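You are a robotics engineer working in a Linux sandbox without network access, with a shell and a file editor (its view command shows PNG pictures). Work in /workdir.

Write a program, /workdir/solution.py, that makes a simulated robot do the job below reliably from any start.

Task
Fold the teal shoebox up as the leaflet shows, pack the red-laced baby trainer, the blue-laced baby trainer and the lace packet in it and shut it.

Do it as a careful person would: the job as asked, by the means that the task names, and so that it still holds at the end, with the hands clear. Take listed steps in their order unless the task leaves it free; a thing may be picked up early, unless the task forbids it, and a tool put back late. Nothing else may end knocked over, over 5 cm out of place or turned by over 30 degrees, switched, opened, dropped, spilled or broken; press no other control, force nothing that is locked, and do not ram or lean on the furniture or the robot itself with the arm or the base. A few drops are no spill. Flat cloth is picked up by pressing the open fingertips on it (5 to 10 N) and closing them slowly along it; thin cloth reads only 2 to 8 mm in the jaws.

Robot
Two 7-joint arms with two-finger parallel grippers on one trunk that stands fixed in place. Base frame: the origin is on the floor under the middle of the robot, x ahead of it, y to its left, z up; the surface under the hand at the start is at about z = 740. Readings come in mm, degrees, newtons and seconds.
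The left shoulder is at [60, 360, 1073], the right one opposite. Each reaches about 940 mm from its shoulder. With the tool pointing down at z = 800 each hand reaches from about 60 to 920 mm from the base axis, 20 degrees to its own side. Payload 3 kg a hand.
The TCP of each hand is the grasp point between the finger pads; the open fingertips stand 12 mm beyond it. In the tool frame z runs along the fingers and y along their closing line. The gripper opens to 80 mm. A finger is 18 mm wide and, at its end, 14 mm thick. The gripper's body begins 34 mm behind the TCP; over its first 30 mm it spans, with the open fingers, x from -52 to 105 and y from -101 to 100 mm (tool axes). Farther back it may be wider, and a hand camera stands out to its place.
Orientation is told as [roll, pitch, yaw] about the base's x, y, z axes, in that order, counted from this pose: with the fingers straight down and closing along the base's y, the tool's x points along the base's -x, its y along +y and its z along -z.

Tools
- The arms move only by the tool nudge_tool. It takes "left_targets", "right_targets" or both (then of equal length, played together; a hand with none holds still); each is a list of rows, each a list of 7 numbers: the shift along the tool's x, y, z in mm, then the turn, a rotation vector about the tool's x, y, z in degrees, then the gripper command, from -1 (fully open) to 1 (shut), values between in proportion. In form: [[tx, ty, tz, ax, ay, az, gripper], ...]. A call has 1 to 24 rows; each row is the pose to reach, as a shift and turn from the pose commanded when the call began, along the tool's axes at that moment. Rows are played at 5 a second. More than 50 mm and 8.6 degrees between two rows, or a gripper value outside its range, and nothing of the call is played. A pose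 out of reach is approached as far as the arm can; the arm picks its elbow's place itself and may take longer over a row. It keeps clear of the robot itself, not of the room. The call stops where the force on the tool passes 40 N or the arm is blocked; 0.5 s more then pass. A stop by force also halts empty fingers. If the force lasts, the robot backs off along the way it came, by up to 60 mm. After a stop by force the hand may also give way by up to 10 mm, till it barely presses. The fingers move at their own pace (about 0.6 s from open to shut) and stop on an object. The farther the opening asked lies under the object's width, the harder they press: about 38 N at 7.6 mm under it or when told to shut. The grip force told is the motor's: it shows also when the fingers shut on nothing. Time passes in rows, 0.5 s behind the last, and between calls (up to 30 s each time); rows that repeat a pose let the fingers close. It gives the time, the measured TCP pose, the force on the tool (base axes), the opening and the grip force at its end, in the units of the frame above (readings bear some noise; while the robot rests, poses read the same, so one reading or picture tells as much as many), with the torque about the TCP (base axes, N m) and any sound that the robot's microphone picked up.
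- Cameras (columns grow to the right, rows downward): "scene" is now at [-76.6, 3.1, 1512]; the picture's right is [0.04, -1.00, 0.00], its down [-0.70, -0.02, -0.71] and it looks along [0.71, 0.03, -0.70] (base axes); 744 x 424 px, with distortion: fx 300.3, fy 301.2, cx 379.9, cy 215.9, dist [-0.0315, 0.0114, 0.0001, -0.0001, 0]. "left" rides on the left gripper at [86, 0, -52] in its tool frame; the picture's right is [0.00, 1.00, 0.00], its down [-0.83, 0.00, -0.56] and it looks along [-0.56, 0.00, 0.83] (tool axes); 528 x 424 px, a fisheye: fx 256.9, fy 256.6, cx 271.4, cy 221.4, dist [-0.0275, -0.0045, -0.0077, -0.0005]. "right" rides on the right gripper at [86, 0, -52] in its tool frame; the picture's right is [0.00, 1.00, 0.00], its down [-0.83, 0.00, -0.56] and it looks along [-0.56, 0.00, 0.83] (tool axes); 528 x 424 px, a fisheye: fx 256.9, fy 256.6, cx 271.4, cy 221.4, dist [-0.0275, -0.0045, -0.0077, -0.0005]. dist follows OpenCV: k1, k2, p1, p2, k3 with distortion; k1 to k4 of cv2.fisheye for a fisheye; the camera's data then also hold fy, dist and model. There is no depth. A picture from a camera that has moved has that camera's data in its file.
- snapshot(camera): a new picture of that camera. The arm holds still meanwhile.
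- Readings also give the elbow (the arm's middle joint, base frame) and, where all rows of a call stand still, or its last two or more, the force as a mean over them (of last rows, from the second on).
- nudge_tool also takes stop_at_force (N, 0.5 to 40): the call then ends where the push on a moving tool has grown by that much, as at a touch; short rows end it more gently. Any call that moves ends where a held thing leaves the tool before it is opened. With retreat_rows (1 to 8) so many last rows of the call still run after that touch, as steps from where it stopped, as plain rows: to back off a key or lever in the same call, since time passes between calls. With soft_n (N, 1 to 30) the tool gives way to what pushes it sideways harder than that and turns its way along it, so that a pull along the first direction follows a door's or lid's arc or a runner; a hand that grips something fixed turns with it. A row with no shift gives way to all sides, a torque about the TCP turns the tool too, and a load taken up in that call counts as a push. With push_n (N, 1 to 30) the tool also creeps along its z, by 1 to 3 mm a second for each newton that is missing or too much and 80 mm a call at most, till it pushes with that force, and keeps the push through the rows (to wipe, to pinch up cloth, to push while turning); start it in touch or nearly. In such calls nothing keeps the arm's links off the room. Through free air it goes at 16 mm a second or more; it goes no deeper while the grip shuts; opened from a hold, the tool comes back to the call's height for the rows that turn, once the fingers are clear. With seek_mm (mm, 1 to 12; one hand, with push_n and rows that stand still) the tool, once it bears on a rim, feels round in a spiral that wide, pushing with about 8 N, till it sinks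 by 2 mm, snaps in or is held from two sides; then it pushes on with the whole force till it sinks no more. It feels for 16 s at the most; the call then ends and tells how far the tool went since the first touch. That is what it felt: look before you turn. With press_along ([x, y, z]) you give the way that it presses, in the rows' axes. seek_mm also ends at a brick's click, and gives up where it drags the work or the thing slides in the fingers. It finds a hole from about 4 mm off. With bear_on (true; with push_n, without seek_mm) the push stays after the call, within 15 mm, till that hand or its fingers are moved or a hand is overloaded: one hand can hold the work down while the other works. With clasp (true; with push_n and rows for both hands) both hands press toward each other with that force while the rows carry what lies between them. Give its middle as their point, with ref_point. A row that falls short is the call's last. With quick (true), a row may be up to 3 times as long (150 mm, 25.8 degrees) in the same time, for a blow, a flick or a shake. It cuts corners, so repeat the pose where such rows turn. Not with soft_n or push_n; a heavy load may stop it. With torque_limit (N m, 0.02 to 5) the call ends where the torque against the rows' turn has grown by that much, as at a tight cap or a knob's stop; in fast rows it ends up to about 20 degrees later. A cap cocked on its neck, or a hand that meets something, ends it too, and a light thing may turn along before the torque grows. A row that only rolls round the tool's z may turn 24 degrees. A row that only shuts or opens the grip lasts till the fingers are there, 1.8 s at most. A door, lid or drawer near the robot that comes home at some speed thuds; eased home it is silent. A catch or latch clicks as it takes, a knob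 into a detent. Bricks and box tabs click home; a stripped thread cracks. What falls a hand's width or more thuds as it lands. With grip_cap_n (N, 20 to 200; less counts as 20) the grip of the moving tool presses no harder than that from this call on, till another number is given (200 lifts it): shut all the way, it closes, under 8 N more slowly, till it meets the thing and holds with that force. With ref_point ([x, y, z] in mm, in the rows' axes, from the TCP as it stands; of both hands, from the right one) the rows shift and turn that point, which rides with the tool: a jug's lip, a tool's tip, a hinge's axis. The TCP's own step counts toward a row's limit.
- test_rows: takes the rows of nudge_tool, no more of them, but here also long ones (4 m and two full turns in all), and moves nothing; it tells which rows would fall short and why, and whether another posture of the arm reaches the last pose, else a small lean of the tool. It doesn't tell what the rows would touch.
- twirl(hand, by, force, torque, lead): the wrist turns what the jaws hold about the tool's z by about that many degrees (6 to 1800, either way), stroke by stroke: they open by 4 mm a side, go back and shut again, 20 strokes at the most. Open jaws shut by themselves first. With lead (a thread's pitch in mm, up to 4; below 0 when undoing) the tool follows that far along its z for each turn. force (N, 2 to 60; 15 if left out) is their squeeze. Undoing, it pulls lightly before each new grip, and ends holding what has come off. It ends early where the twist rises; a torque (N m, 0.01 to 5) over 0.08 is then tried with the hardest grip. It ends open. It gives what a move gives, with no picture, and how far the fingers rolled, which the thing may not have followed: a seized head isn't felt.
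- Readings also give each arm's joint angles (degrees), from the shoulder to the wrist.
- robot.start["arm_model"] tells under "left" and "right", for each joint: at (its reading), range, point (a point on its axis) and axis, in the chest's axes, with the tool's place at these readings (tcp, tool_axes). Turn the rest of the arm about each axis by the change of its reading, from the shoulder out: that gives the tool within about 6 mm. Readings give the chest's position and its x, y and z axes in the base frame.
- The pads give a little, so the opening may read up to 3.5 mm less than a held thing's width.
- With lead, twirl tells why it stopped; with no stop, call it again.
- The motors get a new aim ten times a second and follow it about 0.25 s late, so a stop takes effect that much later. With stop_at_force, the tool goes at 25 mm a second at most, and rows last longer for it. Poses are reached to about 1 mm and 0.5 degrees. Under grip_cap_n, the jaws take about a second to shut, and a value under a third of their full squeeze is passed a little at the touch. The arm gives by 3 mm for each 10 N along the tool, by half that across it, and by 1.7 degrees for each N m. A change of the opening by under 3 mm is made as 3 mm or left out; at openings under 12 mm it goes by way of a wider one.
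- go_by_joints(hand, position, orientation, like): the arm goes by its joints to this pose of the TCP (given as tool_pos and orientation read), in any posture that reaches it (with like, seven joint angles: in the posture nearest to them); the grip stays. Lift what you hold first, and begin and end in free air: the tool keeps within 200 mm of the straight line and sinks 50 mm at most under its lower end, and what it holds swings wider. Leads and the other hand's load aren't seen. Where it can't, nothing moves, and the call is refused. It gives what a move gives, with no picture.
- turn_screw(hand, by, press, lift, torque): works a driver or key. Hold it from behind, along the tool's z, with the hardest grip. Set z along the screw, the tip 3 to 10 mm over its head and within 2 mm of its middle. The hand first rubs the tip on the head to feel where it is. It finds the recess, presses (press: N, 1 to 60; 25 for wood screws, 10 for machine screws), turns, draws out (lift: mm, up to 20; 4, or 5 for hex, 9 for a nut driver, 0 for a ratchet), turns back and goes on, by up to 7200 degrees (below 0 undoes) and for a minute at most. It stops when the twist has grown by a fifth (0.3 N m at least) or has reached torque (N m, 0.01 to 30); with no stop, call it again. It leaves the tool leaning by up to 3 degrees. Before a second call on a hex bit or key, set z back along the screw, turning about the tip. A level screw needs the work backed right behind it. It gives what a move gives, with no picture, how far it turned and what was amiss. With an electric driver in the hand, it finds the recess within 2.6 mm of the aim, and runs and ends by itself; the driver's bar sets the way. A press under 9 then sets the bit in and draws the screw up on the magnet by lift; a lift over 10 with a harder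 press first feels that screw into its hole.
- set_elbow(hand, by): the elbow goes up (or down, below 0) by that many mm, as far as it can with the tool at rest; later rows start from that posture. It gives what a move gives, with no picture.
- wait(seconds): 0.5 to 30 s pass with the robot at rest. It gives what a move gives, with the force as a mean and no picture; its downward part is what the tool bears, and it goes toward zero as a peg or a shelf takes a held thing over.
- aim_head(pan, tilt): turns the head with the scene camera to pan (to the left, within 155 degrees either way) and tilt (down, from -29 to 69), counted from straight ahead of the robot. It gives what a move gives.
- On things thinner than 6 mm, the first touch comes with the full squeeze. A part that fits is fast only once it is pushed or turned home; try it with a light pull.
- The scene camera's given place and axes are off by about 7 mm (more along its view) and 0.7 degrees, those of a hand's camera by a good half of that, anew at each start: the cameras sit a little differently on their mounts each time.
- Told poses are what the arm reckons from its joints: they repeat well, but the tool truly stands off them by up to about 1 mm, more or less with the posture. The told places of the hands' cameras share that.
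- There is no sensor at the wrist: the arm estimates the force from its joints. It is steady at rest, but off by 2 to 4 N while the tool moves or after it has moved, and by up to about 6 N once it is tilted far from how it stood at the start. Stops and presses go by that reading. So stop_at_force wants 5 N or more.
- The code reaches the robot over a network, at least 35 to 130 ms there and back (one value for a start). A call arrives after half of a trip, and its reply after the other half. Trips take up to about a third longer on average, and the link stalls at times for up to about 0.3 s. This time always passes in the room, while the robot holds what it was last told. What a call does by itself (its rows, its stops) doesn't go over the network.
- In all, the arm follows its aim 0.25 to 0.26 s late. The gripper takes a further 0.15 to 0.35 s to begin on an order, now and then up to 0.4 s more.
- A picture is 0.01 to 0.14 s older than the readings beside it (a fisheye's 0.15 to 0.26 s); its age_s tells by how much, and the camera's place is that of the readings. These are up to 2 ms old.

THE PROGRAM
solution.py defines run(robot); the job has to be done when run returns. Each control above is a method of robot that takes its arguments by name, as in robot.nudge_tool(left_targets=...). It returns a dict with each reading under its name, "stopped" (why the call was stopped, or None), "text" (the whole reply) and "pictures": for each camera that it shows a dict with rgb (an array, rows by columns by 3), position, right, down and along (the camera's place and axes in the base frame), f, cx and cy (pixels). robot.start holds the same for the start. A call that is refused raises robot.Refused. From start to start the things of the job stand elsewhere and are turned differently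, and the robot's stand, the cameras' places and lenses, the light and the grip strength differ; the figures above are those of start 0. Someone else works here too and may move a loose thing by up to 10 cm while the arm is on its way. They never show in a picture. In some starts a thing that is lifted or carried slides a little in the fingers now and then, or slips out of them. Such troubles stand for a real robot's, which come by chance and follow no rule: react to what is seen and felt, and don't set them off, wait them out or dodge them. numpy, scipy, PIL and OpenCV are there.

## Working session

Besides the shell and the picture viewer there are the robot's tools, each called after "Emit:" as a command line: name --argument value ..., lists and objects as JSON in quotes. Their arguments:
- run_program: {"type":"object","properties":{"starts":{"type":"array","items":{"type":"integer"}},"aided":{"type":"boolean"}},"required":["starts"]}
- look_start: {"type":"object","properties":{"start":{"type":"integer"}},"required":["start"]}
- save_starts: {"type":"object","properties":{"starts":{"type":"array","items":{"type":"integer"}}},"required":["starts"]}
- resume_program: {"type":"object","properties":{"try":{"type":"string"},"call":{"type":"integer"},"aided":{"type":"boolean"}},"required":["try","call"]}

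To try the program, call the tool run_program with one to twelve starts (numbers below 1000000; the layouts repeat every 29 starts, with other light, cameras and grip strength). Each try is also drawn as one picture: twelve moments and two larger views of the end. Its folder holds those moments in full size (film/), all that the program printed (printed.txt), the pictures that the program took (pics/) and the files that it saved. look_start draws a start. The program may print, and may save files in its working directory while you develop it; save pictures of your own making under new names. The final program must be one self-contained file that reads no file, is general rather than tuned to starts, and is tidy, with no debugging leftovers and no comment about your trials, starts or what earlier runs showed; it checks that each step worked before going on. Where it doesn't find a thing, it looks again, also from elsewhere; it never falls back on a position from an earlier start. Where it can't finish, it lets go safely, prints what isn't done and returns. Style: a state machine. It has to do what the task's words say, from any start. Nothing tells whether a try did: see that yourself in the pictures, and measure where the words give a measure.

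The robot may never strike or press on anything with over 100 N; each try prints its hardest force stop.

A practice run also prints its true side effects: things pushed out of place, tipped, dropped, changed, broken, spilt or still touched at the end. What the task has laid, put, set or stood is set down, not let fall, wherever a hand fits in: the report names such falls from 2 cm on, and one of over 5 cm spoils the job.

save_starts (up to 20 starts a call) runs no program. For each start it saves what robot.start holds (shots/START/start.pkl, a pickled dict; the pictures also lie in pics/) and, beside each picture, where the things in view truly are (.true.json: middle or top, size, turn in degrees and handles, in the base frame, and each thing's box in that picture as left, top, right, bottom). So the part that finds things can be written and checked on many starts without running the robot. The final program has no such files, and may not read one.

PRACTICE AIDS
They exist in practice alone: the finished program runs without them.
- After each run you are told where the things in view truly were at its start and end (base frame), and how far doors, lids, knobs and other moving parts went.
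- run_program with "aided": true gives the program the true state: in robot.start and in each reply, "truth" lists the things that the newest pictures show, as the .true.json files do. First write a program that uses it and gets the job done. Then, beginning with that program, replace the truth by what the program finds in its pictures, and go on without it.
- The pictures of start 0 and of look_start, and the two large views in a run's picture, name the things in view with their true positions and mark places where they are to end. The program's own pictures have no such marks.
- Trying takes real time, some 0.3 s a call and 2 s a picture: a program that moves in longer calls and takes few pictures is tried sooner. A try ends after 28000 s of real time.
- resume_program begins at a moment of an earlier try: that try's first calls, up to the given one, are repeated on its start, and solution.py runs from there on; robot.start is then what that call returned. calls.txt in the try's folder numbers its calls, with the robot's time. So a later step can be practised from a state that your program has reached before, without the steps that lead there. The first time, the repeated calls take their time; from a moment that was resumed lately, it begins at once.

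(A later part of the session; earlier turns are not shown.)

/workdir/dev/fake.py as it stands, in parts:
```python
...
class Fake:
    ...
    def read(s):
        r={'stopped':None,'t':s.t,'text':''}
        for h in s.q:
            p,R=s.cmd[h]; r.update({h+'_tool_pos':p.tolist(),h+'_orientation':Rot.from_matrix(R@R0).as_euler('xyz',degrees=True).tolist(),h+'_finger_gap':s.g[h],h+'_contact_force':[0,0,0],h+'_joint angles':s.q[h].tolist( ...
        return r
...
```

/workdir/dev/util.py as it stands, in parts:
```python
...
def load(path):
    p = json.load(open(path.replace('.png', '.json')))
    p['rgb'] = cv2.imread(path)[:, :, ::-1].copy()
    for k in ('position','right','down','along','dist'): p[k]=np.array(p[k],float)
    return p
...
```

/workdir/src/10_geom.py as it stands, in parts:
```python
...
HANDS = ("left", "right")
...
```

```bash
cd /workdir && cat src/50_job.py src/60_run.py dev/rec.py
```

```text
SIDE = {"left": "L", "right": "R"}
GRIP = -20          # the goods are taken this far behind their middle
ACROSS = {RED: -36, BLUE: 36, PACKET: 0}


class Job:
    """The states of the job. Each acts on the box as last seen, and ends with a look that checks its work."""

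    def __init__(self, robot):
        self.arms = Arms(robot)
        self.eyes = Eyes(robot, self.arms)
        self.moves = Moves(self.arms)
        self.box = None
        self.folds = {}
        self.goods = []
        self.laden = None

    def look(self, at=None, **folds):
        """Find the box, expected `at` a place, and check that the creases named have come to those angles."""
        at = at or self.box
        before = Box(at.origin, at.yaw, self.folds)
        self.box = self.eyes.box(*([before.changed(**folds)] if folds else []), before)
        for name, angle in folds.items():
            if self.box.folds.get(name, 0) < angle - 25:
                raise Trouble(f"the crease '{name}' is not folded far enough")
        self.folds.update(folds)

    def spots(self, aheads, asides):
        """Places for the box with its front to the robot, the preferred ones first."""
        edge = self.eyes.edge
        return [Frame(edge((ahead, aside, 0)), edge.yaw - 90) for aside in asides for ahead in aheads]

    def roomy(self, places, low, high, clear):
        """The first place whose rectangle from `low` to `high` is `clear` mm off the goods, else the roomiest."""
        points = np.vstack([good.points() for good in self.goods] or [np.full(3, 1e4)])

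        def room(place):
            beyond = np.maximum(np.array(low) - place.local(points)[:, :2], place.local(points)[:, :2] - high)
            return min(clear, (np.linalg.norm(np.maximum(beyond, 0), axis=1) + np.minimum(beyond.max(1), 0)).min())

        return max(places, key=room)

    def at(self, goal, near, straight):
        return np.linalg.norm(self.box.origin - goal.origin) < near and abs(wrap(self.box.yaw - goal.yaw)) < straight

    def bring(self, goal, near=18, straight=5):
        """Carry the box by its front wall, unless it stands there already."""
        if not self.at(goal, near, straight):
            if not -125 < wrap(self.box.yaw) < 25:
                raise Trouble("the box's front wall is out of reach")
            self.moves.carry(self.box, goal)
            self.look(goal)
            if not self.at(goal, near, straight):
                raise Trouble("the box has not come along")

    def drag(self, goal_for, near, straight):
        """Drag the flat blank stroke by stroke, with a look after each."""
        for _ in range(25):
            goal = goal_for(self.box)
            if np.linalg.norm(goal(HUB) - self.box(HUB)) < near and abs(wrap(goal.yaw - self.box.yaw)) < straight:
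                return
            self.moves.stroke(self.box, goal, self.eyes.edge)
            views = [self.eyes.view(hand) for hand in HANDS]
            self.box = self.eyes.best([self.box.centred(views)], views)
        raise Trouble("the blank does not follow the fingertips")

    def over_edge(self):
        """The place where the blank's left side juts over the table's edge, so that a finger gets under it."""
        return Frame(self.eyes.edge((32, -30, 0)), self.eyes.edge.yaw)

    def survey(self):
        self.box = self.eyes.survey()
        self.goods = self.eyes.goods()
        self.look()

    def front_wall(self):
        goal = self.over_edge()
        if abs(wrap(self.box.yaw - goal.yaw)) > 12:
            hub = self.roomy(self.spots((135, 120, 105), (0, -25, 25, -50, 50)), (0, 0), (0, 0), 245).origin

            def about(yaw):
                return Frame(hub - turn(UP, yaw) @ HUB, yaw)

            self.drag(lambda now: about(now.yaw), 25, 180)
            self.drag(lambda now: about(goal.yaw), 40, 8)
        self.drag(lambda now: goal, 3.5, 1.2)
        self.look()
        if not self.at(goal, 8, 2.5):
            raise Trouble("the blank is not at the table's edge")
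        self.moves.fold_front(self.box)
        self.look(front=65)

    def back_wall(self):
        self.bring(self.over_edge(), 7, 2.5)
        self.moves.fold_back(self.box)
        self.look(back=84, lid=4, tuck=4, Lbe=-10, Rbe=-10)

    def ears(self, hand):
        self.bring(self.roomy(self.spots((105, 90), (100, 75, 50, 25)), (-205, -130), (205, 120), 10))
        self.moves.fold_ears(hand, self.box)
        self.look(front=82, back=78, **{SIDE[hand] + "fe": 88, SIDE[hand] + "be": 86})

    def side_wall(self, hand):
        asides = (100, 75, 50) if hand == "right" else (-40, -20)
        places = self.spots((105, 90), asides)
        if self.at(places[0], 55, 5) and hand == "right":
            places.insert(0, self.box)
        self.bring(self.roomy(places, (-250, -62), (250 if hand == "right" else 100, 62), 10))
        self.moves.pinch_front(OTHER[hand], self.box)
        if self.box.folds["back"] < 86 and hand == "right":
            self.moves.right_back_wall(hand, self.box)
        self.moves.roll_side(hand, self.box)
        self.moves.lock_side(hand, self.box)
        self.moves.leave_front(OTHER[hand], self.box)
        self.look(front=90, back=89, **{SIDE[hand] + name: 90 for name in ("fe", "be", "out", "top", "in")})

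    def outside(self, good):
        return np.any(abs(self.box.local(good.origin)[:2]) > (85, 56))

    def find(self, name):
        """The thing of that name on the board, looked for from several sides."""
        for lookout in ((290, 150, -90), (140, 80, -90), (330, 260, -90), (200, 200, 60)):
            self.goods = [good for good in self.eyes.goods(*lookout) if self.outside(good)]
            for wanted in (name,) if name == PACKET else (name, None):
                for good in self.goods:
                    if good.name == wanted:
                        return Good(name, good.origin, good.yaw, good.roll)
        raise Trouble(f"the {name} is not to be seen")

    def make_room(self, good):
        """Slide the box so that the hand, turned any way over the thing, clears the upright lid."""
        self.goods, others = [good], self.goods
        edge = self.eyes.edge.local(self.box.origin)
        places = [self.box] * int(65 < edge[0] < 150 and abs(edge[1]) < 110 and abs(wrap(self.box.yaw + 90)) < 10)
        goal = self.roomy(places + self.spots((105, 80, 130), (0, 35, -35, 70, -70, 100, -100)), (-127, -40), (127, 60), 105)
        self.goods = others
        if goal is not self.box:
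            self.moves.slide("left" if self.box.local(good.origin)[0] > 0 else "right", self.box, goal)
            self.look(goal)

    def over(self, hand, good, height):
        """Waypoints that turn the hand over the thing, its camera on the side of the grip, or as near so as it can."""
        ends = (0, 180) if good.name == PACKET else (0,)
        for askew in (0, 8, -8, 16, -16, 24, -24):
            for end in sorted(ends, key=lambda end: abs(wrap(good.yaw + end + 90))):
                turned = Good(good.name, good.origin, good.yaw + end, good.roll)
                ways = self.arms.turning(hand, turned.way((0, GRIP, height), attitude(askew - 90), 60, 30))
                if ways:
                    return turned, ways
        raise Trouble(f"the {good.name} is out of reach")

    def take(self, hand, good):
        """Come down on the thing in steps, looking anew at each, and grip it. The thing and the pose of the grip."""
        arms, heights = self.arms, [265, 120, 62]
        for _ in range(8):
            good, ways = self.over(hand, good, heights[0])
            arms.go(hand, *ways, Way())
            seen = good if heights[0] == 265 else self.eyes.again(hand, good)
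            if seen is None:
                raise Trouble(f"the {good.name} is no longer where it was")
            steady = np.linalg.norm(seen.origin - good.origin) < 12
            good = Good(good.name, seen.origin, seen.yaw, seen.roll)
            if steady and len(heights) == 1:
                break
            if not steady:
                arms.go(hand, Way(np.array([*arms.aim[hand][0][:2], BOARD + 120]), step=25))
                if np.linalg.norm(np.maximum(abs(self.box.local(good.origin)[:2] - (0, 10)) - (127, 50), 0)) < 125:
                    raise Trouble(f"the {good.name} has come too near the box")
            heights = heights[1:] if steady else [120, 62]
        else:
            raise Trouble(f"the {good.name} does not stay in its place")
        height = 21 if good.name == PACKET or good.roll else 28.5
        good, ways = self.over(hand, good, 62)
        grip = Way(ways[-1].position - (62 - height) * UP, ways[-1].axes, step=5)
        if arms.go(hand, *ways, grip, stop_at_force=9):
            raise Trouble(f"the fingers have met the {good.name} too early")
        arms.go(hand, Way(gap=0), grip_cap_n=20)
        if not 12 < arms.gap(hand) < 46:
            raise Trouble(f"the {good.name} is not between the fingers")
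        self.laden = hand
        return good, good.way((0, GRIP, height), DOWN)

    def holds(self, hand, good, grip):
        """The corners of the held thing about the TCP, in the axes of a box that the hand is square to."""
        if self.arms.gap(hand) < 8:
            raise Trouble(f"the {good.name} has slipped out of the fingers")
        corners, tilt = self.eyes.held(hand, good, grip)
        return corners @ DOWN.T, tilt

    def set_down(self, hand, way):
        """Lower the held thing till it stands, and let it go."""
        arms = self.arms
        arms.go(hand, way, stop_at_force=7)
        width = arms.gap(hand)
        arms.go(hand, Way(gap=width + 9), Way(), Way(), grip_cap_n=200)
        self.laden = None

    def put_in(self, hand, good, grip):
        """Carry the thing, low over the board and round the lid, into the box."""
        arms, box, side = self.arms, self.box, self.box.side(hand)
        carried = grip.position[2] - BOARD + 24
        arms.go(hand, arms.shift(hand, 24 * UP, 8))
        if side.local(arms.aim[hand][0])[1] > 130:
            arms.go(hand, Way(side((265, 130, carried)), step=25))
        route = arms.turning(hand, side.way((265, -30, carried), DOWN, 0, 25))
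        if not route:
            raise Trouble(f"the {good.name} cannot be turned toward the box")
        arms.go(hand, *route, Way())
        corners, _ = self.holds(hand, good, grip)
        over = 67 - corners[:, 2].min()
        arms.go(hand, side.way((170, GRIP, over), DOWN, 0, 20), box.way((ACROSS[good.name], GRIP, over), DOWN, 0, 20), Way())
        for bias in (2.5, 4.5, 0.5):
            corners, _ = self.holds(hand, good, grip)
            along = bias - (corners[:, 1].min() + corners[:, 1].max()) / 2
            stands = max(29, CARD - corners[:, 2].min())
            arms.go(hand, box.way((ACROSS[good.name], along, over), DOWN, 0, 10))
            if not arms.go(hand, box.way((ACROSS[good.name], along, stands + 8), DOWN, 0, 5), stop_at_force=7):
                self.set_down(hand, box.way((ACROSS[good.name], along, stands - 1), DOWN, 0, 3))
                arms.go(hand, box.way((ACROSS[good.name], along, 110), DOWN, step=14), box.way((0, -10, 130), DOWN, 80, 20), Way())
                return
            arms.go(hand, box.way((ACROSS[good.name], along, over), DOWN, 0, 8), Way())
        arms.go(hand, side.way((230, GRIP, over), DOWN, 0, 20))
        self.set_down(hand, side.way((230, GRIP, 20), DOWN, 0, 5))
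        raise Trouble(f"the {good.name} does not go down into the box")

    def pack(self, name):
        good = self.find(name)
        self.make_room(good)
        hand = "left" if self.box.local(good.origin)[0] < 0 else "right"
        self.moves.stand_aside(OTHER[hand], self.box)
        self.put_in(hand, *self.take(hand, good))
        packed = self.eyes.packed(hand, self.box)
        self.arms.go(hand, self.box.side(hand).way(BESIDE, DOWN, step=40))
        self.look()
        if name not in packed:
            raise Trouble(f"the {name} is not in the box")

    def spread(self):
        self.moves.stand_aside("left", self.box)
        self.moves.spread_trainers("right", self.box)
        self.look()

    def lid(self):
        moves = self.moves
        goal = self.spots((105,), (0,))[0]
        if not self.at(goal, 45, 8):
            moves.slide("right", self.box, goal)
            self.look(goal)
        moves.stand_aside("left", self.box)
        moves.pinch_tuck("right", self.box)
        moves.fold_wing("left", self.box)
        moves.leave_tuck("right")
        moves.fold_wing("right", self.box)
        moves.leave_wing("right", self.box)
        self.box = self.eyes.box(Box(self.box.origin, self.box.yaw, {**self.folds, "Lwing": 172, "Rwing": 92}), hands=("right",))
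        moves.fold_tuck("right", self.box)
        moves.leave_wing("left", self.box)
        moves.shut_lid("right", self.box)
        self.folds.update(Lwing=90, Rwing=90, lid=50, tuck=75)
        self.look(lid=89, tuck=90)

    def let_go(self):
        """Set down what a hand still holds, and take both hands out of the way."""
        arms, hand = self.arms, self.laden
        arms.resync()
        if hand and arms.gap(hand) > 8:
            self.set_down(hand, Way(np.array([*arms.position(hand)[:2], BOARD + 18]), step=5))
        self.laden = None
        self.moves.withdraw()


STATES = [
    ("find the blank", Job.survey),
    ("raise the front wall", Job.front_wall),
    ("raise the back wall", Job.back_wall),
    ("fold the left ears in", lambda job: job.ears("left")),
    ("fold the right ears in", lambda job: job.ears("right")),
    ("roll and lock the right wall", lambda job: job.side_wall("right")),
    ("roll and lock the left wall", lambda job: job.side_wall("left")),
    ("pack the red-laced trainer", lambda job: job.pack(RED)),
    ("pack the blue-laced trainer", lambda job: job.pack(BLUE)),
    ("make room between the trainers", Job.spread),
    ("pack the lace packet", lambda job: job.pack(PACKET)),
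    ("fold the wings in and shut the lid", Job.lid),
]
ATTEMPTS = 5


def run(robot):
    job = Job(robot)
    state = failures = 0
    while state < len(STATES) and failures < ATTEMPTS:
        name, act = STATES[state]
        try:
            if failures:
                job.let_go()
                if job.box:
                    job.look()
            act(job)
            state, failures = state + 1, 0
        except (Trouble, robot.Refused) as trouble:
            print(f"Trying to {name}: {trouble}.")
            failures += 1
    if state == len(STATES):
        print("The box is folded, packed and shut.")
        return
    try:
        job.let_go()
    except (Trouble, robot.Refused) as trouble:
        print(f"Letting go: {trouble}.")
    print("Not done: " + "; ".join(name for name, _ in STATES[state:]) + ".")


# ---- dev layer
import pickle, os
_S={'teal shoebox ':'', 'left ':'L','right ':'R','front ear':'fe','back ear':'be','lid wing':'wing','outer wall':'out','inner wall':'in','wall top':'top',' wall':'',' flap':''}
def short(n):
    for a,b in _S.items(): n=n.replace(a,b)
    return n
GN={RED:'red-laced baby trainer',BLUE:'blue-laced baby trainer',PACKET:'lace packet'}
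class Spy:
    def __init__(s,r,first=None,n=0):
        s._r=r; s.start=dict(r.start); s.n=n; s.rec=[]; s.T={}; s.tag=''; s.last=r.start; s.fmax=0
        if first: s.start['arm_model']=first['arm_model']; s.start['pictures']=first['pictures']
    def __getattr__(s,n):
        f=getattr(s._r,n)
        if n=='Refused': return f
        def g(*a,**k):
            s.n+=1
            try: o=f(*a,**k)
            except s._r.Refused as e:
                print('   REFUSED',s.n,n,str(e)[:150]); raise
            if n=='snapshot':
                p=dict(o['pictures'][k['camera']]); p['rgb']=cv2.imencode('.png',p['rgb'])[1]
                T={t['name']:t for t in o.get('truth',[])}; s.T.update({a:dict(b,n=s.n) for a,b in T.items()})
                s.rec.append(dict(n=s.n,tag=s.tag,hand=k['camera'],pic=p,T=T,reading={a:b for a,b in s.last.items() if a not in('pictures','truth','text')}))
            else: s.last=o
            for l in o.get('text','').split('\n'):
                if l.strip() and not l.startswith(('t:','left','right','chest','head','scene','truth','taken','stops so far')): print('   TEXT',s.n,l[:110])
            return o
        return g
    def fresh(s,k=3): return {a:b for a,b in s.T.items() if b['n']>s.n-k}
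def _wrap(cls,name,after):
    f=getattr(cls,name)
    def g(s,*a,**k):
        o=f(s,*a,**k); after(s,o,*a,**k); return o
    setattr(cls,name,g)
def _box(s,b,*a,**k):
    T=s.robot.fresh(); t=T.get('teal shoebox'); F={short(n):x['now'] for n,x in T.items() if 'now' in x}
    s.robot.rec[-1]['box']=(b.origin,b.yaw,b.folds)
    print('  box',s.robot.n,b.origin[:2].round(),round(b.yaw,1),('err',(b.origin[:2]-t['centre'][:2]).round(1).tolist(),round(wrap(b.yaw-t['yaw']),1)) if t else '','m%.3f'%_M[0],
          ' '.join(f"{n}={v:.0f}"+(f"/{F[n]:.0f}" if n in F else '') for n,v in b.folds.items() if v!=90 or abs(F.get(n,90)-90)>7))
_M=[0]
_best=Eyes.best
def _best2(guesses,views):
    b=_best(guesses,views); _M[0]=b.misfit(views); return b
Eyes.best=staticmethod(_best2)
_wrap(Eyes,'box',_box)
def _good(s,g,*a,**k):
    for g in (g if isinstance(g,list) else [g]):
        if g is None: print('  good None'); continue
        t=s.robot.fresh().get(GN.get(g.name))
        print('  good',s.robot.n,str(g.name)[:4],g.origin[:2].round(),round(g.yaw),g.roll,'m%.1f'%g.misfit,('err',g.local([*t['centre']])[:2].round(1).tolist(),round(wrap(g.yaw-t['yaw'],180)),t['tilt']) if t else '')
_wrap(Eyes,'again',_good); _wrap(Eyes,'goods',_good)
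def _held(s,o,hand,good,grip):
    c=o[0]@DOWN.T; t=s.robot.fresh(1).get(GN[good.name]); s.robot.rec[-1]['held']=(good.name,good.origin,good.yaw,good.roll,grip.position,grip.axes)
    print('  held',s.robot.n,'mid %.1f low %.1f tilt %.1f'%((c[:,1].min()+c[:,1].max())/2,c[:,2].min(),o[1]),'gap',s.arms.gap(hand),('true',((np.array(t['centre'])-s.arms.position(hand))@s.arms.axes(hand)@DOWN.T).round(1).tolist(),t['tilt']) if t else '')
_wrap(Eyes,'held',_held)
def _packed(s,o,hand,box):
    T=s.robot.fresh(1)
    print('  packed',o,[(n[:4],box.local(t['centre']).round().astype(int).tolist(),round(wrap(t['yaw']-box.yaw)),t['tilt']) for n,t in T.items() if n in GN.values() and abs(box.local(t['centre'])[0])<120])
_wrap(Eyes,'packed',_packed)
_stroke=Moves.stroke; _K=[0]
def _stroke2(s,box,goal,edge):
    _K[0]+=1; return _stroke(s,box,goal,edge)
Moves.stroke=_stroke2
def _state(i,name,act):
    def g(job):
        r=job.eyes.robot; r.tag=name; job.arms.wait(); e=job.eyes
        pickle.dump(dict(i=i,n=r.n,first={k:r.start[k] for k in('arm_model','pictures')},mounts=e.mounts,edge=e.edge and (e.edge.origin,e.edge.yaw),box=job.box and (job.box.origin,job.box.yaw,job.box.folds),folds=job.folds,goods=[(x.name,x.origin,x.yaw,x.roll) for x in job.goods]),open(f'state_{r.n}.pkl','wb'))
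        print('==',i,name,'call',r.n,'t%.0f'%job.arms.reading['t'],'strokes %d'%_K[0] if i==2 else '',('edge',e.edge.origin[0].round(1),round(e.edge.yaw,1),[(t['centre'][0]-220,t['yaw']+90) for t in [r.T.get('packing kit board')] if t],[m.round(1).tolist() for m in e.mounts.values()]) if i==1 else '')
        try: act(job)
        except Trouble:
            A=job.arms; print('  TROUBLE at',r.n,*[(h[0],job.box and job.box.local(A.position(h)).round().tolist(),A.force(h).round().tolist(),A.gap(h),np.round(A.reading[h+'_joint angles']).astype(int).tolist()) for h in HANDS]); raise
        if i==STOP: raise SystemExit
    return name,g
STATES[:]=[_state(i,*s) for i,s in enumerate(STATES)]
_run=run; _init=Job.__init__
def run(robot):
    D=pickle.load(open(RESUME,'rb')) if RESUME else None
    spy=Spy(robot,D and D['first'],D['n'] if D else 0)
    if D:
        del STATES[:D['i']]
        def init(job,r):
            _init(job,r); e=job.eyes; e.mounts.update(D['mounts']); e.edge=Frame(*D['edge']); job.box=Box(*D['box']); job.folds=D['folds']; job.goods=[Good(*x) for x in D['goods']]
            job.arms.opening={h:80 if job.arms.gap(h)>78 else job.arms.gap(h) for h in HANDS}
        Job.__init__=init
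    try: _run(spy)
    except SystemExit: pass
    finally: pickle.dump(spy.rec,open('rec.pkl','wb'))
```

```bash
cd /workdir && cat src/25_view.py src/28_shape.py src/29_goods.py src/30_eyes.py
```

```text
BROWN = np.array([140.0, 103.0, 80.0])


class View:
    """A hand camera's picture. `mount` corrects the camera's told place: three shifts (mm), three turns (degrees)."""

    def __init__(self, picture, mount, gains=1.0):
        self.mount = mount
        self.told = np.array(picture["position"], float), np.array([picture[k] for k in ("right", "down", "along")]).T
        self.focal, self.centre = np.array([picture["f"], picture["fy"]]), np.array([picture["cx"], picture["cy"]])
        self.angles = np.linspace(0, 1.25, 500)
        self.radii = self.angles * np.polyval([*picture["dist"][::-1], 1], self.angles ** 2)
        self.rgb = cv2.GaussianBlur(np.float32(picture["rgb"] * np.asarray(gains)), (0, 0), 0.7)
        red, green, blue = np.moveaxis(self.rgb, 2, 0)
        light = red + green + blue + 15
        self.vivid = np.ptp(self.rgb, axis=2) > 0.07 * light
        self.tealness, self.brownness = green + blue - 2 * red, (red - green) / light
        self.teal = (self.tealness > 0.17 * light) & (green > 0.7 * blue) & (green > 1.2 * red)
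        self.yellow = (green - blue > 0.17 * light) & (red > green) & (red - green < 0.9 * (green - blue))
        self.red = red - green - 1.5 * np.maximum(green - blue, 0) > 0.08 * light
        self.blue = (blue - green > 0.025 * light) & (blue > red)
        parts = blobs(self.teal, 150)
        self.card = sum((part for part in parts if part.sum() > parts[0].sum() / 3), np.zeros(self.teal.shape)) > 0

    def place(self, mount=None):
        mount = self.mount if mount is None else mount
        position, axes = self.told
        return position + axes @ mount[:3], axes @ Rotation.from_rotvec(np.radians(mount[3:])).as_matrix()

    def project(self, points, mount=None):
        position, axes = self.place(mount)
        seen = (np.asarray(points, float) - position) @ axes
        aside = np.hypot(seen[..., 0], seen[..., 1]) + 1e-9
        radius = np.interp(np.arctan2(aside, seen[..., 2]), self.angles, self.radii)
        return seen[..., :2] * (radius / aside)[..., None] * self.focal + self.centre

    def rays(self, pixels):
        flat = (np.asarray(pixels, float) - self.centre) / self.focal
        radius = np.hypot(flat[..., 0], flat[..., 1]) + 1e-9
        angle = np.interp(radius, self.radii, self.angles)
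        return np.concatenate([flat * (np.sin(angle) / radius)[..., None], np.cos(angle)[..., None]], -1) @ self.place()[1].T

    def ground(self, pixels, height=0.0):
        """Where the pixels' rays meet the level `height` over the board."""
        position, rays = self.place()[0], self.rays(pixels)
        return position + rays * ((BOARD + height - position[2]) / np.minimum(rays[..., 2:], -0.05))

    def balance(self):
        """Gains for the three colours that give the board its known brown."""
        ahead, aside = np.meshgrid(np.arange(460, 810, 10), np.arange(-380, 381, 10))
        pixels = self.project(np.dstack([ahead, aside, np.full(ahead.shape, BOARD)]))
        colours = self.sample(self.rgb, pixels)[self.sample(self.vivid & ~self.teal, pixels) > 0.9]
        return BROWN / np.median(colours, 0) if len(colours) > 100 else np.ones(3)

    def sample(self, layer, pixels):
        pixels = np.asarray(pixels, np.float32)
        return cv2.remap(layer.astype(np.float32), pixels[..., 0], pixels[..., 1], cv2.INTER_LINEAR)


def blobs(mask, least):
    """The connected parts of a mask with that many pixels at least, the largest first."""
    count, labels, stats, _ = cv2.connectedComponentsWithStats(mask.astype(np.uint8))
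    order = sorted(range(1, count), key=lambda label: -stats[label, cv2.CC_STAT_AREA])
    return [labels == label for label in order if stats[label, cv2.CC_STAT_AREA] >= least]


def pixels_of(mask):
    return np.argwhere(mask)[:, ::-1].astype(float)


def settle(errors, values, centre, spread, scale, rounds=3):
    """Robust least squares: makes errors(values) small, with each value kept about `spread` near `centre`."""
    values = np.array(values, float)
    for _ in range(rounds):
        now = errors(values)
        slopes = np.array([(errors(values + 0.05 * step) - now) / 0.05 for step in np.eye(len(values))]).T
        weights = 1 / (scale ** 2 + now ** 2)
        values -= np.linalg.solve(slopes.T @ (slopes * weights[:, None]) + np.diag(spread ** -2.0),
                                  slopes.T @ (weights * now) + (values - centre) / spread ** 2)
    return values


def rim_points(outline, step):
    """Points along a panel's outline, and the direction of the outline at each."""
    corners = np.array([(*corner, CARD / 2) for corner in outline])
    points, directions = [], []
    for start, end in zip(corners, np.roll(corners, -1, 0)):
        length = np.linalg.norm(end - start)
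        count = int(np.ceil(length / step))
        points += list(np.linspace(start, end, count, endpoint=False))
        directions += [(end - start) / length] * count
    return np.array(points), np.array(directions)


HUB = np.array([0.0, 50.0, 0.0])        # the middle of the flat blank
RIMS = {name: rim_points(panel[3], 7.0) for name, panel in PANELS.items()}


class Box(Frame):
    """The box as it stands: the frame of its floor and the angles of its creases."""

    def __init__(self, origin, yaw, folds=None):
        super().__init__((origin[0], origin[1], BOARD), yaw)
        self.folds = dict(folds or {})

    def changed(self, shift=(0, 0, 0), twist=0.0, **folds):
        return Box(self.origin + shift, self.yaw + twist, {**self.folds, **folds})

    def middle(self):
        return self.origin if self.folds.get("back", 0) > 45 else self(HUB)

    def values(self, creases):
        return np.array([*self.origin[:2], self.yaw, *(self.folds.get(name, 0.0) for name in creases)])

    def with_values(self, values, creases):
        return Box(values[:2], values[2], {**self.folds, **dict(zip(creases, values[3:]))})

    def rims(self, ahead=0.0):
        """The outline points of every panel in the base frame, `ahead` mm along the outline."""
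        placed = placements(self.folds)
        return [self((points + ahead * directions) @ placed[name][0].T + placed[name][1])
                for name, (points, directions) in RIMS.items()]

    def silhouette(self, view):
        canvas = np.zeros(view.teal.shape, np.uint8)
        for rim in self.rims():
            cv2.fillPoly(canvas, [np.round(view.project(rim) * 8).astype(np.int32)], 1, shift=3)
        return canvas > 0

    def misfit(self, views):
        """The pixels that contradict this box, as a share of the card that the views show."""
        wrong = 0
        for view in views:
            drawn = self.silhouette(view)
            wrong += np.count_nonzero(view.card & ~drawn) + np.count_nonzero(drawn & view.vivid & ~view.teal)
        return wrong / max(1, sum(np.count_nonzero(view.card) for view in views))

    def edges(self, view, reach):
        """Which outline points lie on the silhouette, their normals in the picture, and the card's edge seen there."""
        pixels, ahead = (view.project(np.vstack(self.rims(step))) for step in (2.0, 2.5))
        normals = (ahead - pixels)[:, ::-1] * (1, -1)
        normals /= np.linalg.norm(normals, axis=1, keepdims=True) + 1e-9
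        covered = view.sample(self.silhouette(view), pixels[:, None] + normals[:, None] * np.array([[2.0], [-2.0]])) > 0.5
        normals[covered[:, 0]] *= -1
        steps = np.arange(-reach - 3, reach + 3.1, 0.5)
        lines = pixels[:, None] + normals[:, None] * steps[:, None]
        inside = view.sample(view.card, lines) > 0.5
        leaving = inside[:, :-1] & ~inside[:, 1:] & (abs(steps[:-1]) <= reach)
        nearest = np.argmin(np.where(leaving, abs(steps[:-1]), np.inf), 1)
        fall = np.maximum(-np.diff(view.sample(view.tealness, lines)), 0) ** 2 + 1e-6
        fall *= abs(steps[:-1] - steps[nearest, None]) <= 2.5
        found = pixels + normals * (fall @ (steps[:-1] + 0.25) / fall.sum(1))[:, None]
        beyond = view.sample(view.vivid, found[:, None] + normals[:, None] * 3)[:, 0] > 0.5
        chosen = (covered[:, 0] != covered[:, 1]) & leaving.any(1) & beyond
        return chosen, normals[chosen], found[chosen]

    def centred(self, views):
        """This box, shifted so that its silhouettes lie on the card."""
        shifts = []
        for view in views:
            drawn = self.silhouette(view)[::3, ::3]
            if drawn.any() and view.card[::3, ::3].any():
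                seen, own = (view.ground(3 * pixels_of(mask).mean(0), 20) for mask in (view.card[::3, ::3], drawn))
                shifts.append(seen - own)
        return self.changed(np.mean(shifts, 0)) if shifts else self

    def searched(self, views):
        """This box at the place and in the direction that fit the views best."""
        start = self.centred(views).centred(views)
        tries = (start.changed(twist=twist).centred(views).centred(views) for twist in range(0, 360, 15))
        return min(tries, key=lambda box: box.misfit(views))

    def fitted(self, views, creases=(), reaches=(16, 8, 4, 3)):
        """This box with its place, its direction and the named creases fitted to the card's edges."""
        box, centre = self, np.r_[self.values(creases), 0]
        spread = np.array([50, 50, 30, *[8] * len(creases), 0.5])
        for reach in reaches:
            edges = [box.edges(view, reach) for view in views]

            def errors(values):
                points = np.vstack(self.with_values(values, creases).rims(2.0))
                return np.concatenate([np.sum((view.project(points[chosen]) - found) * normals, 1)
                                       for view, (chosen, normals, found) in zip(views, edges)]) + values[-1]

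            box = self.with_values(settle(errors, np.r_[box.values(creases), 0], centre, spread, reach / 4, 2), creases)
        return box


def calibrate(box, views):
    """Corrects the mounts of {hand: views} by the flat blank, which they show from several sides."""
    values = centre = np.r_[box.values(()), np.zeros(13)]
    spread = np.array([50, 50, 30, *[3, 3, 3, 0.4, 0.4, 0.4] * 2, 0.5])
    pairs = [(view, slice(3 + 6 * index, 9 + 6 * index)) for index, hand in enumerate(HANDS) for view in views[hand]]
    for reach in (12, 6, 3, 3):
        edges = [box.edges(view, reach) for view, _ in pairs]

        def errors(values):
            points = np.vstack(box.with_values(values, ()).rims(2.0))
            return np.concatenate([np.sum((view.project(points[chosen], values[part]) - found) * normals, 1)
                                   for (view, part), (chosen, normals, found) in zip(pairs, edges)]) + values[-1]

        values = settle(errors, values, centre, spread, reach / 2, 2)
        box = box.with_values(values, ())
        for view, part in pairs:
            view.mount[:] = values[part]
    return box


def both_sides(points):
    return np.array([(sign * u, v, w) for u, v, w in points for sign in (1, -1)], float)


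RED, BLUE, PACKET = "red-laced trainer", "blue-laced trainer", "lace packet"
TRAINER_HULL = both_sides([(5, 50, 10), (15.5, 42, 12), (20.5, 25, 9), (13.5, -42, 11), (6, -49.5, 11), (6.5, 49, 15),
                           (19.5, 30, 17), (6, 0, 35), (11, -19, 35), (13.5, -42.5, 34), (7.5, -48.5, 35.5)])
PACKET_HULL = both_sides([(15, v, w) for v in (-37.5, 37.5) for w in (0, 18)])
LACES = np.array([0, 6.5, 32.5])
COMPASS = np.array([heading(angle)[:2] for angle in range(0, 360, 12)])


class Good(Frame):
    """A thing to pack, its second axis along it (to a trainer's toe), upright or rolled on its side."""

    def __init__(self, name, origin, yaw, roll=0):
        super().__init__((origin[0], origin[1], BOARD), yaw)
        self.name, self.roll = name, roll
        self.hull = PACKET_HULL if name == PACKET else TRAINER_HULL
        self.size = np.array((30, 75, 18) if name == PACKET else (44, 105, 39), float)
        self.misfit = 0.0

    def points(self, own=None):
        """Where the corners of its hull lie, or other points of its own."""
        centred = (self.hull if own is None else own) - UP * self.size[2] / 2
        return self(centred @ turn((0, 1, 0), self.roll).T + UP * self.size[0 if self.roll else 2] / 2)

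    def corners(self):
        """Its hull together with its footprint."""
        return self.points(np.vstack([self.hull, self.hull * (1, 1, 0)]))

    def fitted(self, view, patch):
        """This thing, moved on the board till its hull fits the patch of the picture."""
        def errors(values):
            good = Good(self.name, values[:2], values[2], self.roll)
            return np.r_[patch.errors(view.project(good.points())),
                         [] if patch.laces is None else view.project(good.points(LACES)) - patch.laces]

        start = np.array([*self.origin[:2], self.yaw])
        values = settle(errors, start, start, np.array([50.0, 50, 60]), 3.0, 7)
        good = Good(self.name, values[:2], values[2], self.roll)
        good.misfit = np.mean(abs(errors(values))) * np.linalg.norm(view.place()[0] - good.origin) / view.focal[0]
        return good


class Patch:
    """The pixels of one of the goods."""

    def __init__(self, view, mask, trainer):
        self.pixels = pixels_of(mask)
        self.extent = (self.pixels @ COMPASS.T).max(0) + 0.3
        self.area = cv2.fillConvexPoly(np.zeros(mask.shape, np.uint8), cv2.convexHull(np.int32(self.pixels)), 1) > 0
        self.name, self.laces = PACKET, None
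        if trainer:
            laces = {RED: view.red & self.area, BLUE: view.blue & self.area}
            name = max(laces, key=lambda key: laces[key].sum())
            shown = laces[name].sum() > 0.01 * self.area.sum()
            self.name, self.laces = (name, pixels_of(laces[name]).mean(0)) if shown else (None, None)

    def errors(self, corners):
        return (corners @ COMPASS.T).max(0) - self.extent

    def good(self, view):
        """The thing on the board that explains these pixels best."""
        spread = view.ground(self.pixels, 15)[:, :2]
        long = np.linalg.eigh(np.cov(spread.T))[1][:, 1]
        yaw = np.degrees(np.arctan2(long[1], long[0])) - 90
        tries = [Good(self.name, spread.mean(0), yaw + twist, roll).fitted(view, self)
                 for twist in (0, 180) for roll in (0, 90, -90)]
        return min(tries, key=lambda good: good.misfit + 0.3 * bool(good.roll))


def patches(view):
    """The patches that have the colours of the goods."""
    def parts(mask):
        return blobs(cv2.morphologyEx(np.uint8(mask), cv2.MORPH_CLOSE, np.ones((3, 3))), 100)

    trainers = [Patch(view, mask, True) for mask in parts(view.yellow)]
    laces = sum((patch.area for patch in trainers), np.zeros(view.red.shape)) > 0
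    return trainers + [Patch(view, mask, False) for mask in parts(view.red) if laces[mask].mean() < 0.5]


def front_edge(views):
    """The frame of the board's front edge: where, going ahead, the brown begins."""
    ahead, aside = np.meshgrid(np.arange(280.0, 580), np.arange(-300.0, 301, 10))
    step = np.r_[-np.ones(8), 0, np.ones(8)] / 8
    points = []
    for view in views:
        pixels = view.project(np.dstack([ahead, aside, np.full(ahead.shape, BOARD)]))
        plain = view.sample(~(view.teal | view.red | view.yellow) & (view.rgb.sum(2) > 40), pixels) > 0.99
        plain = cv2.erode(np.uint8(plain), np.ones((1, 25)), borderValue=0)
        rise = cv2.filter2D(view.sample(view.brownness, pixels), -1, step[None]) * plain
        points += [(ahead[row, line.argmax()], aside[row, 0]) for row, line in enumerate(rise) if line.max() > 0.04]
    if len(points) < 30:
        raise Trouble("the board's edge is not to be seen")
    x, y = np.array(points).T
    start = np.array([max(x, key=lambda each: np.sum(abs(x - each) < 5)), 0.0])
    at, yaw = settle(lambda line: line[0] - np.radians(line[1]) * y - x, start, start, np.array([20.0, 2]), 1.5, 8)
    return Frame((at, 0, BOARD), yaw)


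class Eyes:
    """Finds the box and the goods with the two hand cameras."""

    def __init__(self, robot, arms):
        self.robot, self.arms = robot, arms
        self.mounts = {hand: np.zeros(6) for hand in HANDS}
        self.gains = {hand: View(robot.start["pictures"][hand], self.mounts[hand]).balance() for hand in HANDS}
        self.edge = None

    def view(self, hand):
        return View(self.robot.snapshot(camera=hand)["pictures"][hand], self.mounts[hand], self.gains[hand])

    def views_over(self, point, aside=140, camera=0, hands=HANDS):
        """Pictures from high over both sides of a point, the cameras outward (0) or turned to the robot (-90)."""
        arms, frame = self.arms, Frame((np.clip(point[0], 420, 680), np.clip(point[1], -160, 160), BOARD), -90)
        ways = {hand: frame.side(hand).way((aside, 0, 265), attitude(camera), 80) for hand in hands}
        for hand in sorted(hands, key=lambda hand: frame.side(hand).axes[:, 0] @ (arms.aim[hand][0] - ways[hand].position)):
            if arms.miss(hand, (ways[hand].position, ways[hand].axes)) > 1 or arms.opening[hand] < 80:
                arms.swing(hand, ways[hand], (20, 5, 0, 135, 10, 45, -60 - camera))
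        return [self.view(hand) for hand in hands]

    def survey(self):
        """Find the flat blank, calibrate the cameras on it and find the board's edge."""
        for mount in self.mounts.values():
            mount[:] = 0
        views = [self.view(hand) for hand in HANDS]
        box = Box((560, 0), 0).searched(views).fitted(views)
        middle = box(HUB) if box.misfit(views) < 0.4 else (560, 0)
        pairs = [self.views_over((min(middle[0], 600), middle[1]), camera=camera) for camera in (-70, 70, 0)]
        views = sum(pairs, [])
        box = calibrate(box.searched(views).fitted(views), dict(zip(HANDS, zip(*pairs))))
        if box.misfit(views) > 0.08:
            raise Trouble("the flat blank is not to be seen")
        self.edge = front_edge(views)
        return box

    @staticmethod
    def best(guesses, views):
        """The guess, fitted to the views, that explains them best. Creases at 90 degrees count as locked."""
        def fit(box):
            return box.fitted(views, [name for name, angle in box.folds.items() if angle != 90])

        fits = [fit(guess) for guess in guesses]
        if min(box.misfit(views) for box in fits) > 0.1:
            fits += [fit(start) for guess in guesses for start in (guess.centred(views), guess.searched(views))]
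        return min(fits, key=lambda box: box.misfit(views))

    def box(self, *guesses, hands=HANDS):
        """The box in one of the guessed shapes; where it is not seen well, from nearer and from other sides."""
        middle = guesses[0].middle()
        for aside, camera in ((140, 0), (140, 0), (170, -60), (170, 50)):
            views = self.views_over(middle, aside, camera, hands)
            box = self.best(guesses, views)
            moved, middle = np.linalg.norm(box.middle() - middle), box.middle()
            if box.misfit(views) < 0.25 and moved < 50:
                return box
        raise Trouble("the box is not to be seen in the shape it should have")

    def on_board(self, view):
        """The goods that a view shows on the board."""
        near = [patch for patch in patches(view)
                if np.all(abs(self.edge.local(view.ground(patch.pixels.mean(0), 15))[:2] - (225, 0)) < (260, 520))]
        return [good for good in (patch.good(view) for patch in near) if good.misfit < 4]

    def goods(self, aside=290, ahead=150, camera=-90):
        """The goods on the board, each as the nearer camera sees it."""
        seen = [(np.linalg.norm(view.place()[0] - good.origin) * (1 + good.misfit), good)
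                for view in self.views_over(self.edge((ahead, 0, 0)), aside, camera) for good in self.on_board(view)]
        found = []
        for _, good in sorted(seen, key=lambda pair: pair[0]):
            if all(np.linalg.norm(good.origin - other.origin) > 35 for other in found):
                found.append(good)
        return found

    def again(self, hand, good):
        """The same thing as that hand's camera sees it now, or None."""
        names = (PACKET,) if good.name == PACKET else (good.name, None)
        seen = [each for each in self.on_board(self.view(hand))
                if each.name in names and np.linalg.norm(each.origin - good.origin) < 150]
        return min(seen, key=lambda each: np.linalg.norm(each.origin - good.origin), default=None)

    def held(self, hand, good, grip):
        """The corners of a held thing in the tool's frame, and its tilt in degrees; `grip` is the pose it was taken in."""
        view, position, axes = self.view(hand), self.arms.position(hand), self.arms.axes(hand)
        hull, corners = ((points - grip.position) @ grip.axes for points in (good.points(), good.corners()))

        def slid(points, values):
            return points @ turn((0, 1, 0), values[2]).T + (values[0], 0, values[1])

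        def drawn(values):
            return view.project(position + slid(hull, values) @ axes.T)

        own = cv2.fillConvexPoly(np.zeros(view.red.shape, np.uint8), cv2.convexHull(np.int32(drawn(np.zeros(3)))), 1) > 0
        parts = [part for part in blobs(view.red if good.name == PACKET else view.yellow, 200) if own[part].mean() > 0.3]
        if not parts:
            raise Trouble(f"the {good.name} is not in the fingers")
        patch = Patch(view, sum(parts) > 0, False)
        values = settle(lambda values: patch.errors(drawn(values)), np.zeros(3), np.zeros(3), np.array([6.0, 4, 8]), 4.0, 8)
        return slid(corners, values), values[2]

    def packed(self, hand, box):
        """The names of the goods that this camera sees wholly within the box's opening."""
        view = self.view(hand)
        return [patch.name for patch in patches(view)
                if np.all(abs(box.local(view.ground(patch.pixels, 58))[:, :2]) < (84, 61))]
```

```bash
cd /workdir && cat runs/050_start5/printed.txt; tail -20 runs/050_start5/calls.txt | cut -c1-400; ls runs/050_start5 runs/050_start5/film; cat dev/lib.py
```

```text
== 0 find the blank call 1 t1  
  good 27 lace [ 514. -221.] -265 0 m0.7 ('err', [-0.5, 0.1], -1, 0)
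  good 27 red- [646. 291.] 141 0 m0.4 ('err', [-1.7, 0.6], -2, 0)
  good 27 blue [ 664. -202.] 75 0 m0.6 ('err', [-0.5, 0.2], 2, 0)
  box 33 [535.  25.] 270.0 ('err', [-0.3, 0.5], 0.0) m0.010 
== 1 raise the front wall call 34 t41  ('edge', np.float64(391.6), -0.0, [], [[1.0, -2.0, -1.3, 0.2, -0.1, 0.2], [-1.6, -0.4, 12.1, 0.0, -0.3, -0.3]])
   TEXT 46 stopped in row 4 (right hand): the force on the tool passed its limit at 40 N (the readings are from after the
  TROUBLE at 46 ('l', [-105.0, 173.0, 14.0], [-0.0, 0.0, 0.0], 0.0, [26, 38, -3, 114, 4, 27, -15]) ('r', [177.0, 9.0, 14.0], [0.0, 1.0, 1.0], 5.0, [28, 23, 0, 146, 1, 10, -8])
Trying to raise the front wall: the arm was stopped: stopped in row 4 (right hand): the force on the tool passed its limit at 40 N (the readings are from after the stop); the commanded pose is now the measured one.
Not done: raise the front wall; raise the back wall; fold the left ears in; fold the right ears in; roll and lock the right wall; roll and lock the left wall; pack the red-laced trainer; pack the blue-laced trainer; make room between the trainers; pack the lace packet; fold the wings in and shut the lid.
31 39.4 s nudge_tool
32 39.5 s snapshot
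33 39.6 s snapshot
34 40.8 s wait
35 44.0 s nudge_tool
36 46.4 s nudge_tool
37 48.8 s nudge_tool
38 48.9 s snapshot
39 49.1 s snapshot
40 51.7 s nudge_tool
41 54.1 s nudge_tool
42 56.5 s nudge_tool
43 56.6 s snapshot
44 56.8 s snapshot
45 60.3 s nudge_tool
46 61.6 s nudge_tool
47 64.2 s nudge_tool
48 66.7 s nudge_tool
49 68.9 s nudge_tool
50 71.2 s nudge_tool
runs/050_start5:
calls.txt
film
film.png
pics
printed.txt
rec.pkl
solution.py
state_1.pkl
state_34.pkl

runs/050_start5/film:
00_0s.png
01_6s.png
02_12s.png
03_24s.png
04_29s.png
05_35s.png
06_41s.png
07_46s.png
08_52s.png
09_64s.png
10_71s.png
11_71s.png
import glob,pickle,json,time,sys
exec(''.join(open(f).read() for f in sorted(glob.glob('/workdir/src/*.py'))))
def shot(s):
    st=pickle.load(open(f'/workdir/shots/{s}/start.pkl','rb')); T={}
    for c in('scene','left','right'): T.update({t['name']:t for t in json.load(open(f'/workdir/shots/{s}/pics/000_{c}.true.json'))['things']})
    return st,T
def put(rgb,name='/tmp/v.png'): cv2.imwrite(name,np.ascontiguousarray(np.clip(rgb,0,255).astype(np.uint8)[:,:,::-1]))
def grid(ims,n):
    ims=ims+[ims[0]*0]*(-len(ims)%n); return np.vstack([np.hstack(ims[i:i+n]) for i in range(0,len(ims),n)])
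def startview(st,h):
    p=st['pictures'][h]; return View(p,np.zeros(6),View(p,np.zeros(6)).balance())
```

View /workdir/runs/050_start5/film.png

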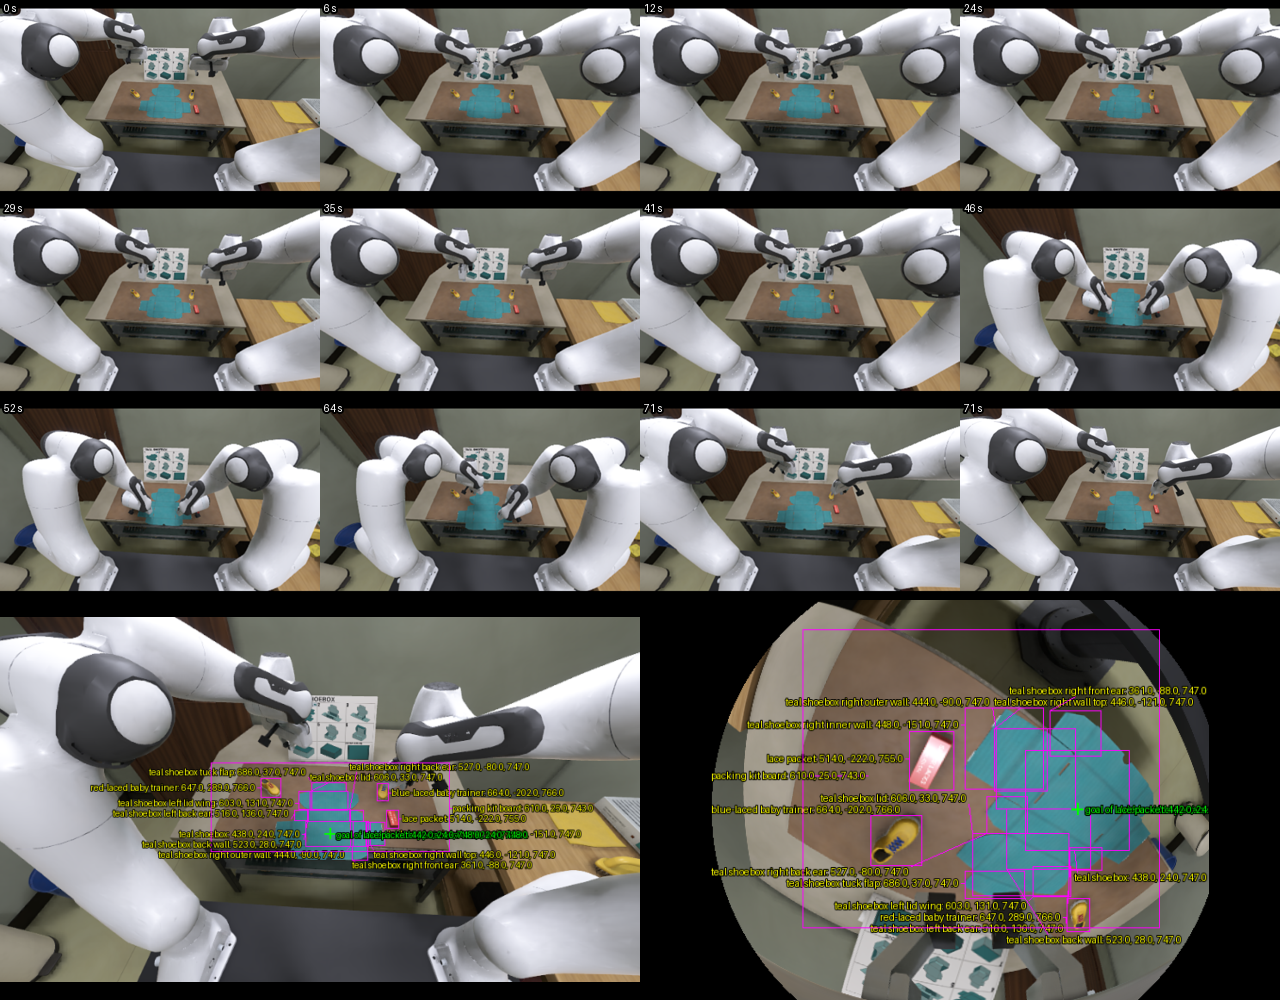

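```bash
cd /workdir && cat > /tmp/a.py <<'E'
exec(open('/workdir/dev/lib.py').read())
R=pickle.load(open('/workdir/runs/050_start5/rec.pkl','rb'))
for r in R:
    t=r['T'].get('teal shoebox')
    if t and r['n']>30: print(r['n'],r['hand'],t['centre'],t['yaw'],[ (h,r['reading'][h+'_tool_pos'],r['reading'][h+'_finger_gap']) for h in HANDS])
E
python3 /tmp/a.py; grep -n "40 N\|TEXT\|stop" runs/049_start27/printed.txt | head; grep -n "stop" runs/038*/printed.txt | head
```

```text
32 left [535.0, 25.0, 747.0] -90.0 [('left', [585.7, 166.1, 1010.9], 80.0), ('right', [585.1, -114.7, 1010.8], 80.0)]
33 right [535.0, 25.0, 747.0] -90.0 [('left', [585.7, 166.1, 1010.9], 80.0), ('right', [585.1, -114.7, 1010.8], 80.0)]
38 left [475.0, 25.0, 747.0] -90.0 [('left', [480.1, 201.7, 967.2], 79.6), ('right', [479.5, -151.1, 967.2], 80.0)]
39 right [475.0, 25.0, 747.0] -90.0 [('left', [480.1, 201.7, 967.2], 79.6), ('right', [479.5, -151.1, 967.2], 80.0)]
43 left [440.0, 24.0, 747.0] -91.0 [('left', [441.3, 201.3, 967.0], 79.8), ('right', [440.6, -151.1, 966.8], 80.0)]
44 right [440.0, 24.0, 747.0] -91.0 [('left', [441.3, 201.3, 967.0], 79.8), ('right', [440.6, -151.1, 966.8], 80.0)]
1:   TEXT nudge_tool stops so far: 1, the hardest at 40 N
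2:   TEXT nudge_tool stopped in row 9 (right hand): the force on the tool passed its limit at 40 N (the readings are from after the stop); the commanded pose is 
3:TROUBLE the arm was stopped: stopped in row 9 (right hand): the force on the tool passed its limit at 40 N (the readings are from after the stop); the commanded pose is now the measured one
8:   TEXT nudge_tool stops so far: 1, the hardest at 40 N
9:   TEXT nudge_tool stops so far: 1, the hardest at 40 N
10:   TEXT nudge_tool stops so far: 1, the hardest at 40 N
11:   TEXT nudge_tool stops so far: 1, the hardest at 40 N
12:   TEXT nudge_tool stops so far: 1, the hardest at 40 N
13:   TEXT nudge_tool stops so far: 1, the hardest at 40 N
14:   TEXT nudge_tool stops so far: 1, the hardest at 40 N
runs/038_start3/printed.txt:1:   TEXT nudge_tool stops so far: 1, the hardest at 40 N
runs/038_start3/printed.txt:2:   TEXT nudge_tool stopped in row 5 (left hand): the force on the tool passed its limit at 40 N (the readings are from after the stop); the commanded pose is n
runs/038_start3/printed.txt:3:TROUBLE the arm was stopped: stopped in row 5 (left hand): the force on the tool passed its limit at 40 N (the readings are from after the stop); the commanded pose is now the measured one
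runs/038_start3/printed.txt:29:    raise Trouble(f"the arm was stopped: {self.reading['stopped']}")
runs/038_start3/printed.txt:30:<run_path>.Trouble: the arm was stopped: stopped in row 5 (left hand): the force on the tool passed its limit at 40 N (the readings are from after the stop); the commanded pose is now the measured one
```

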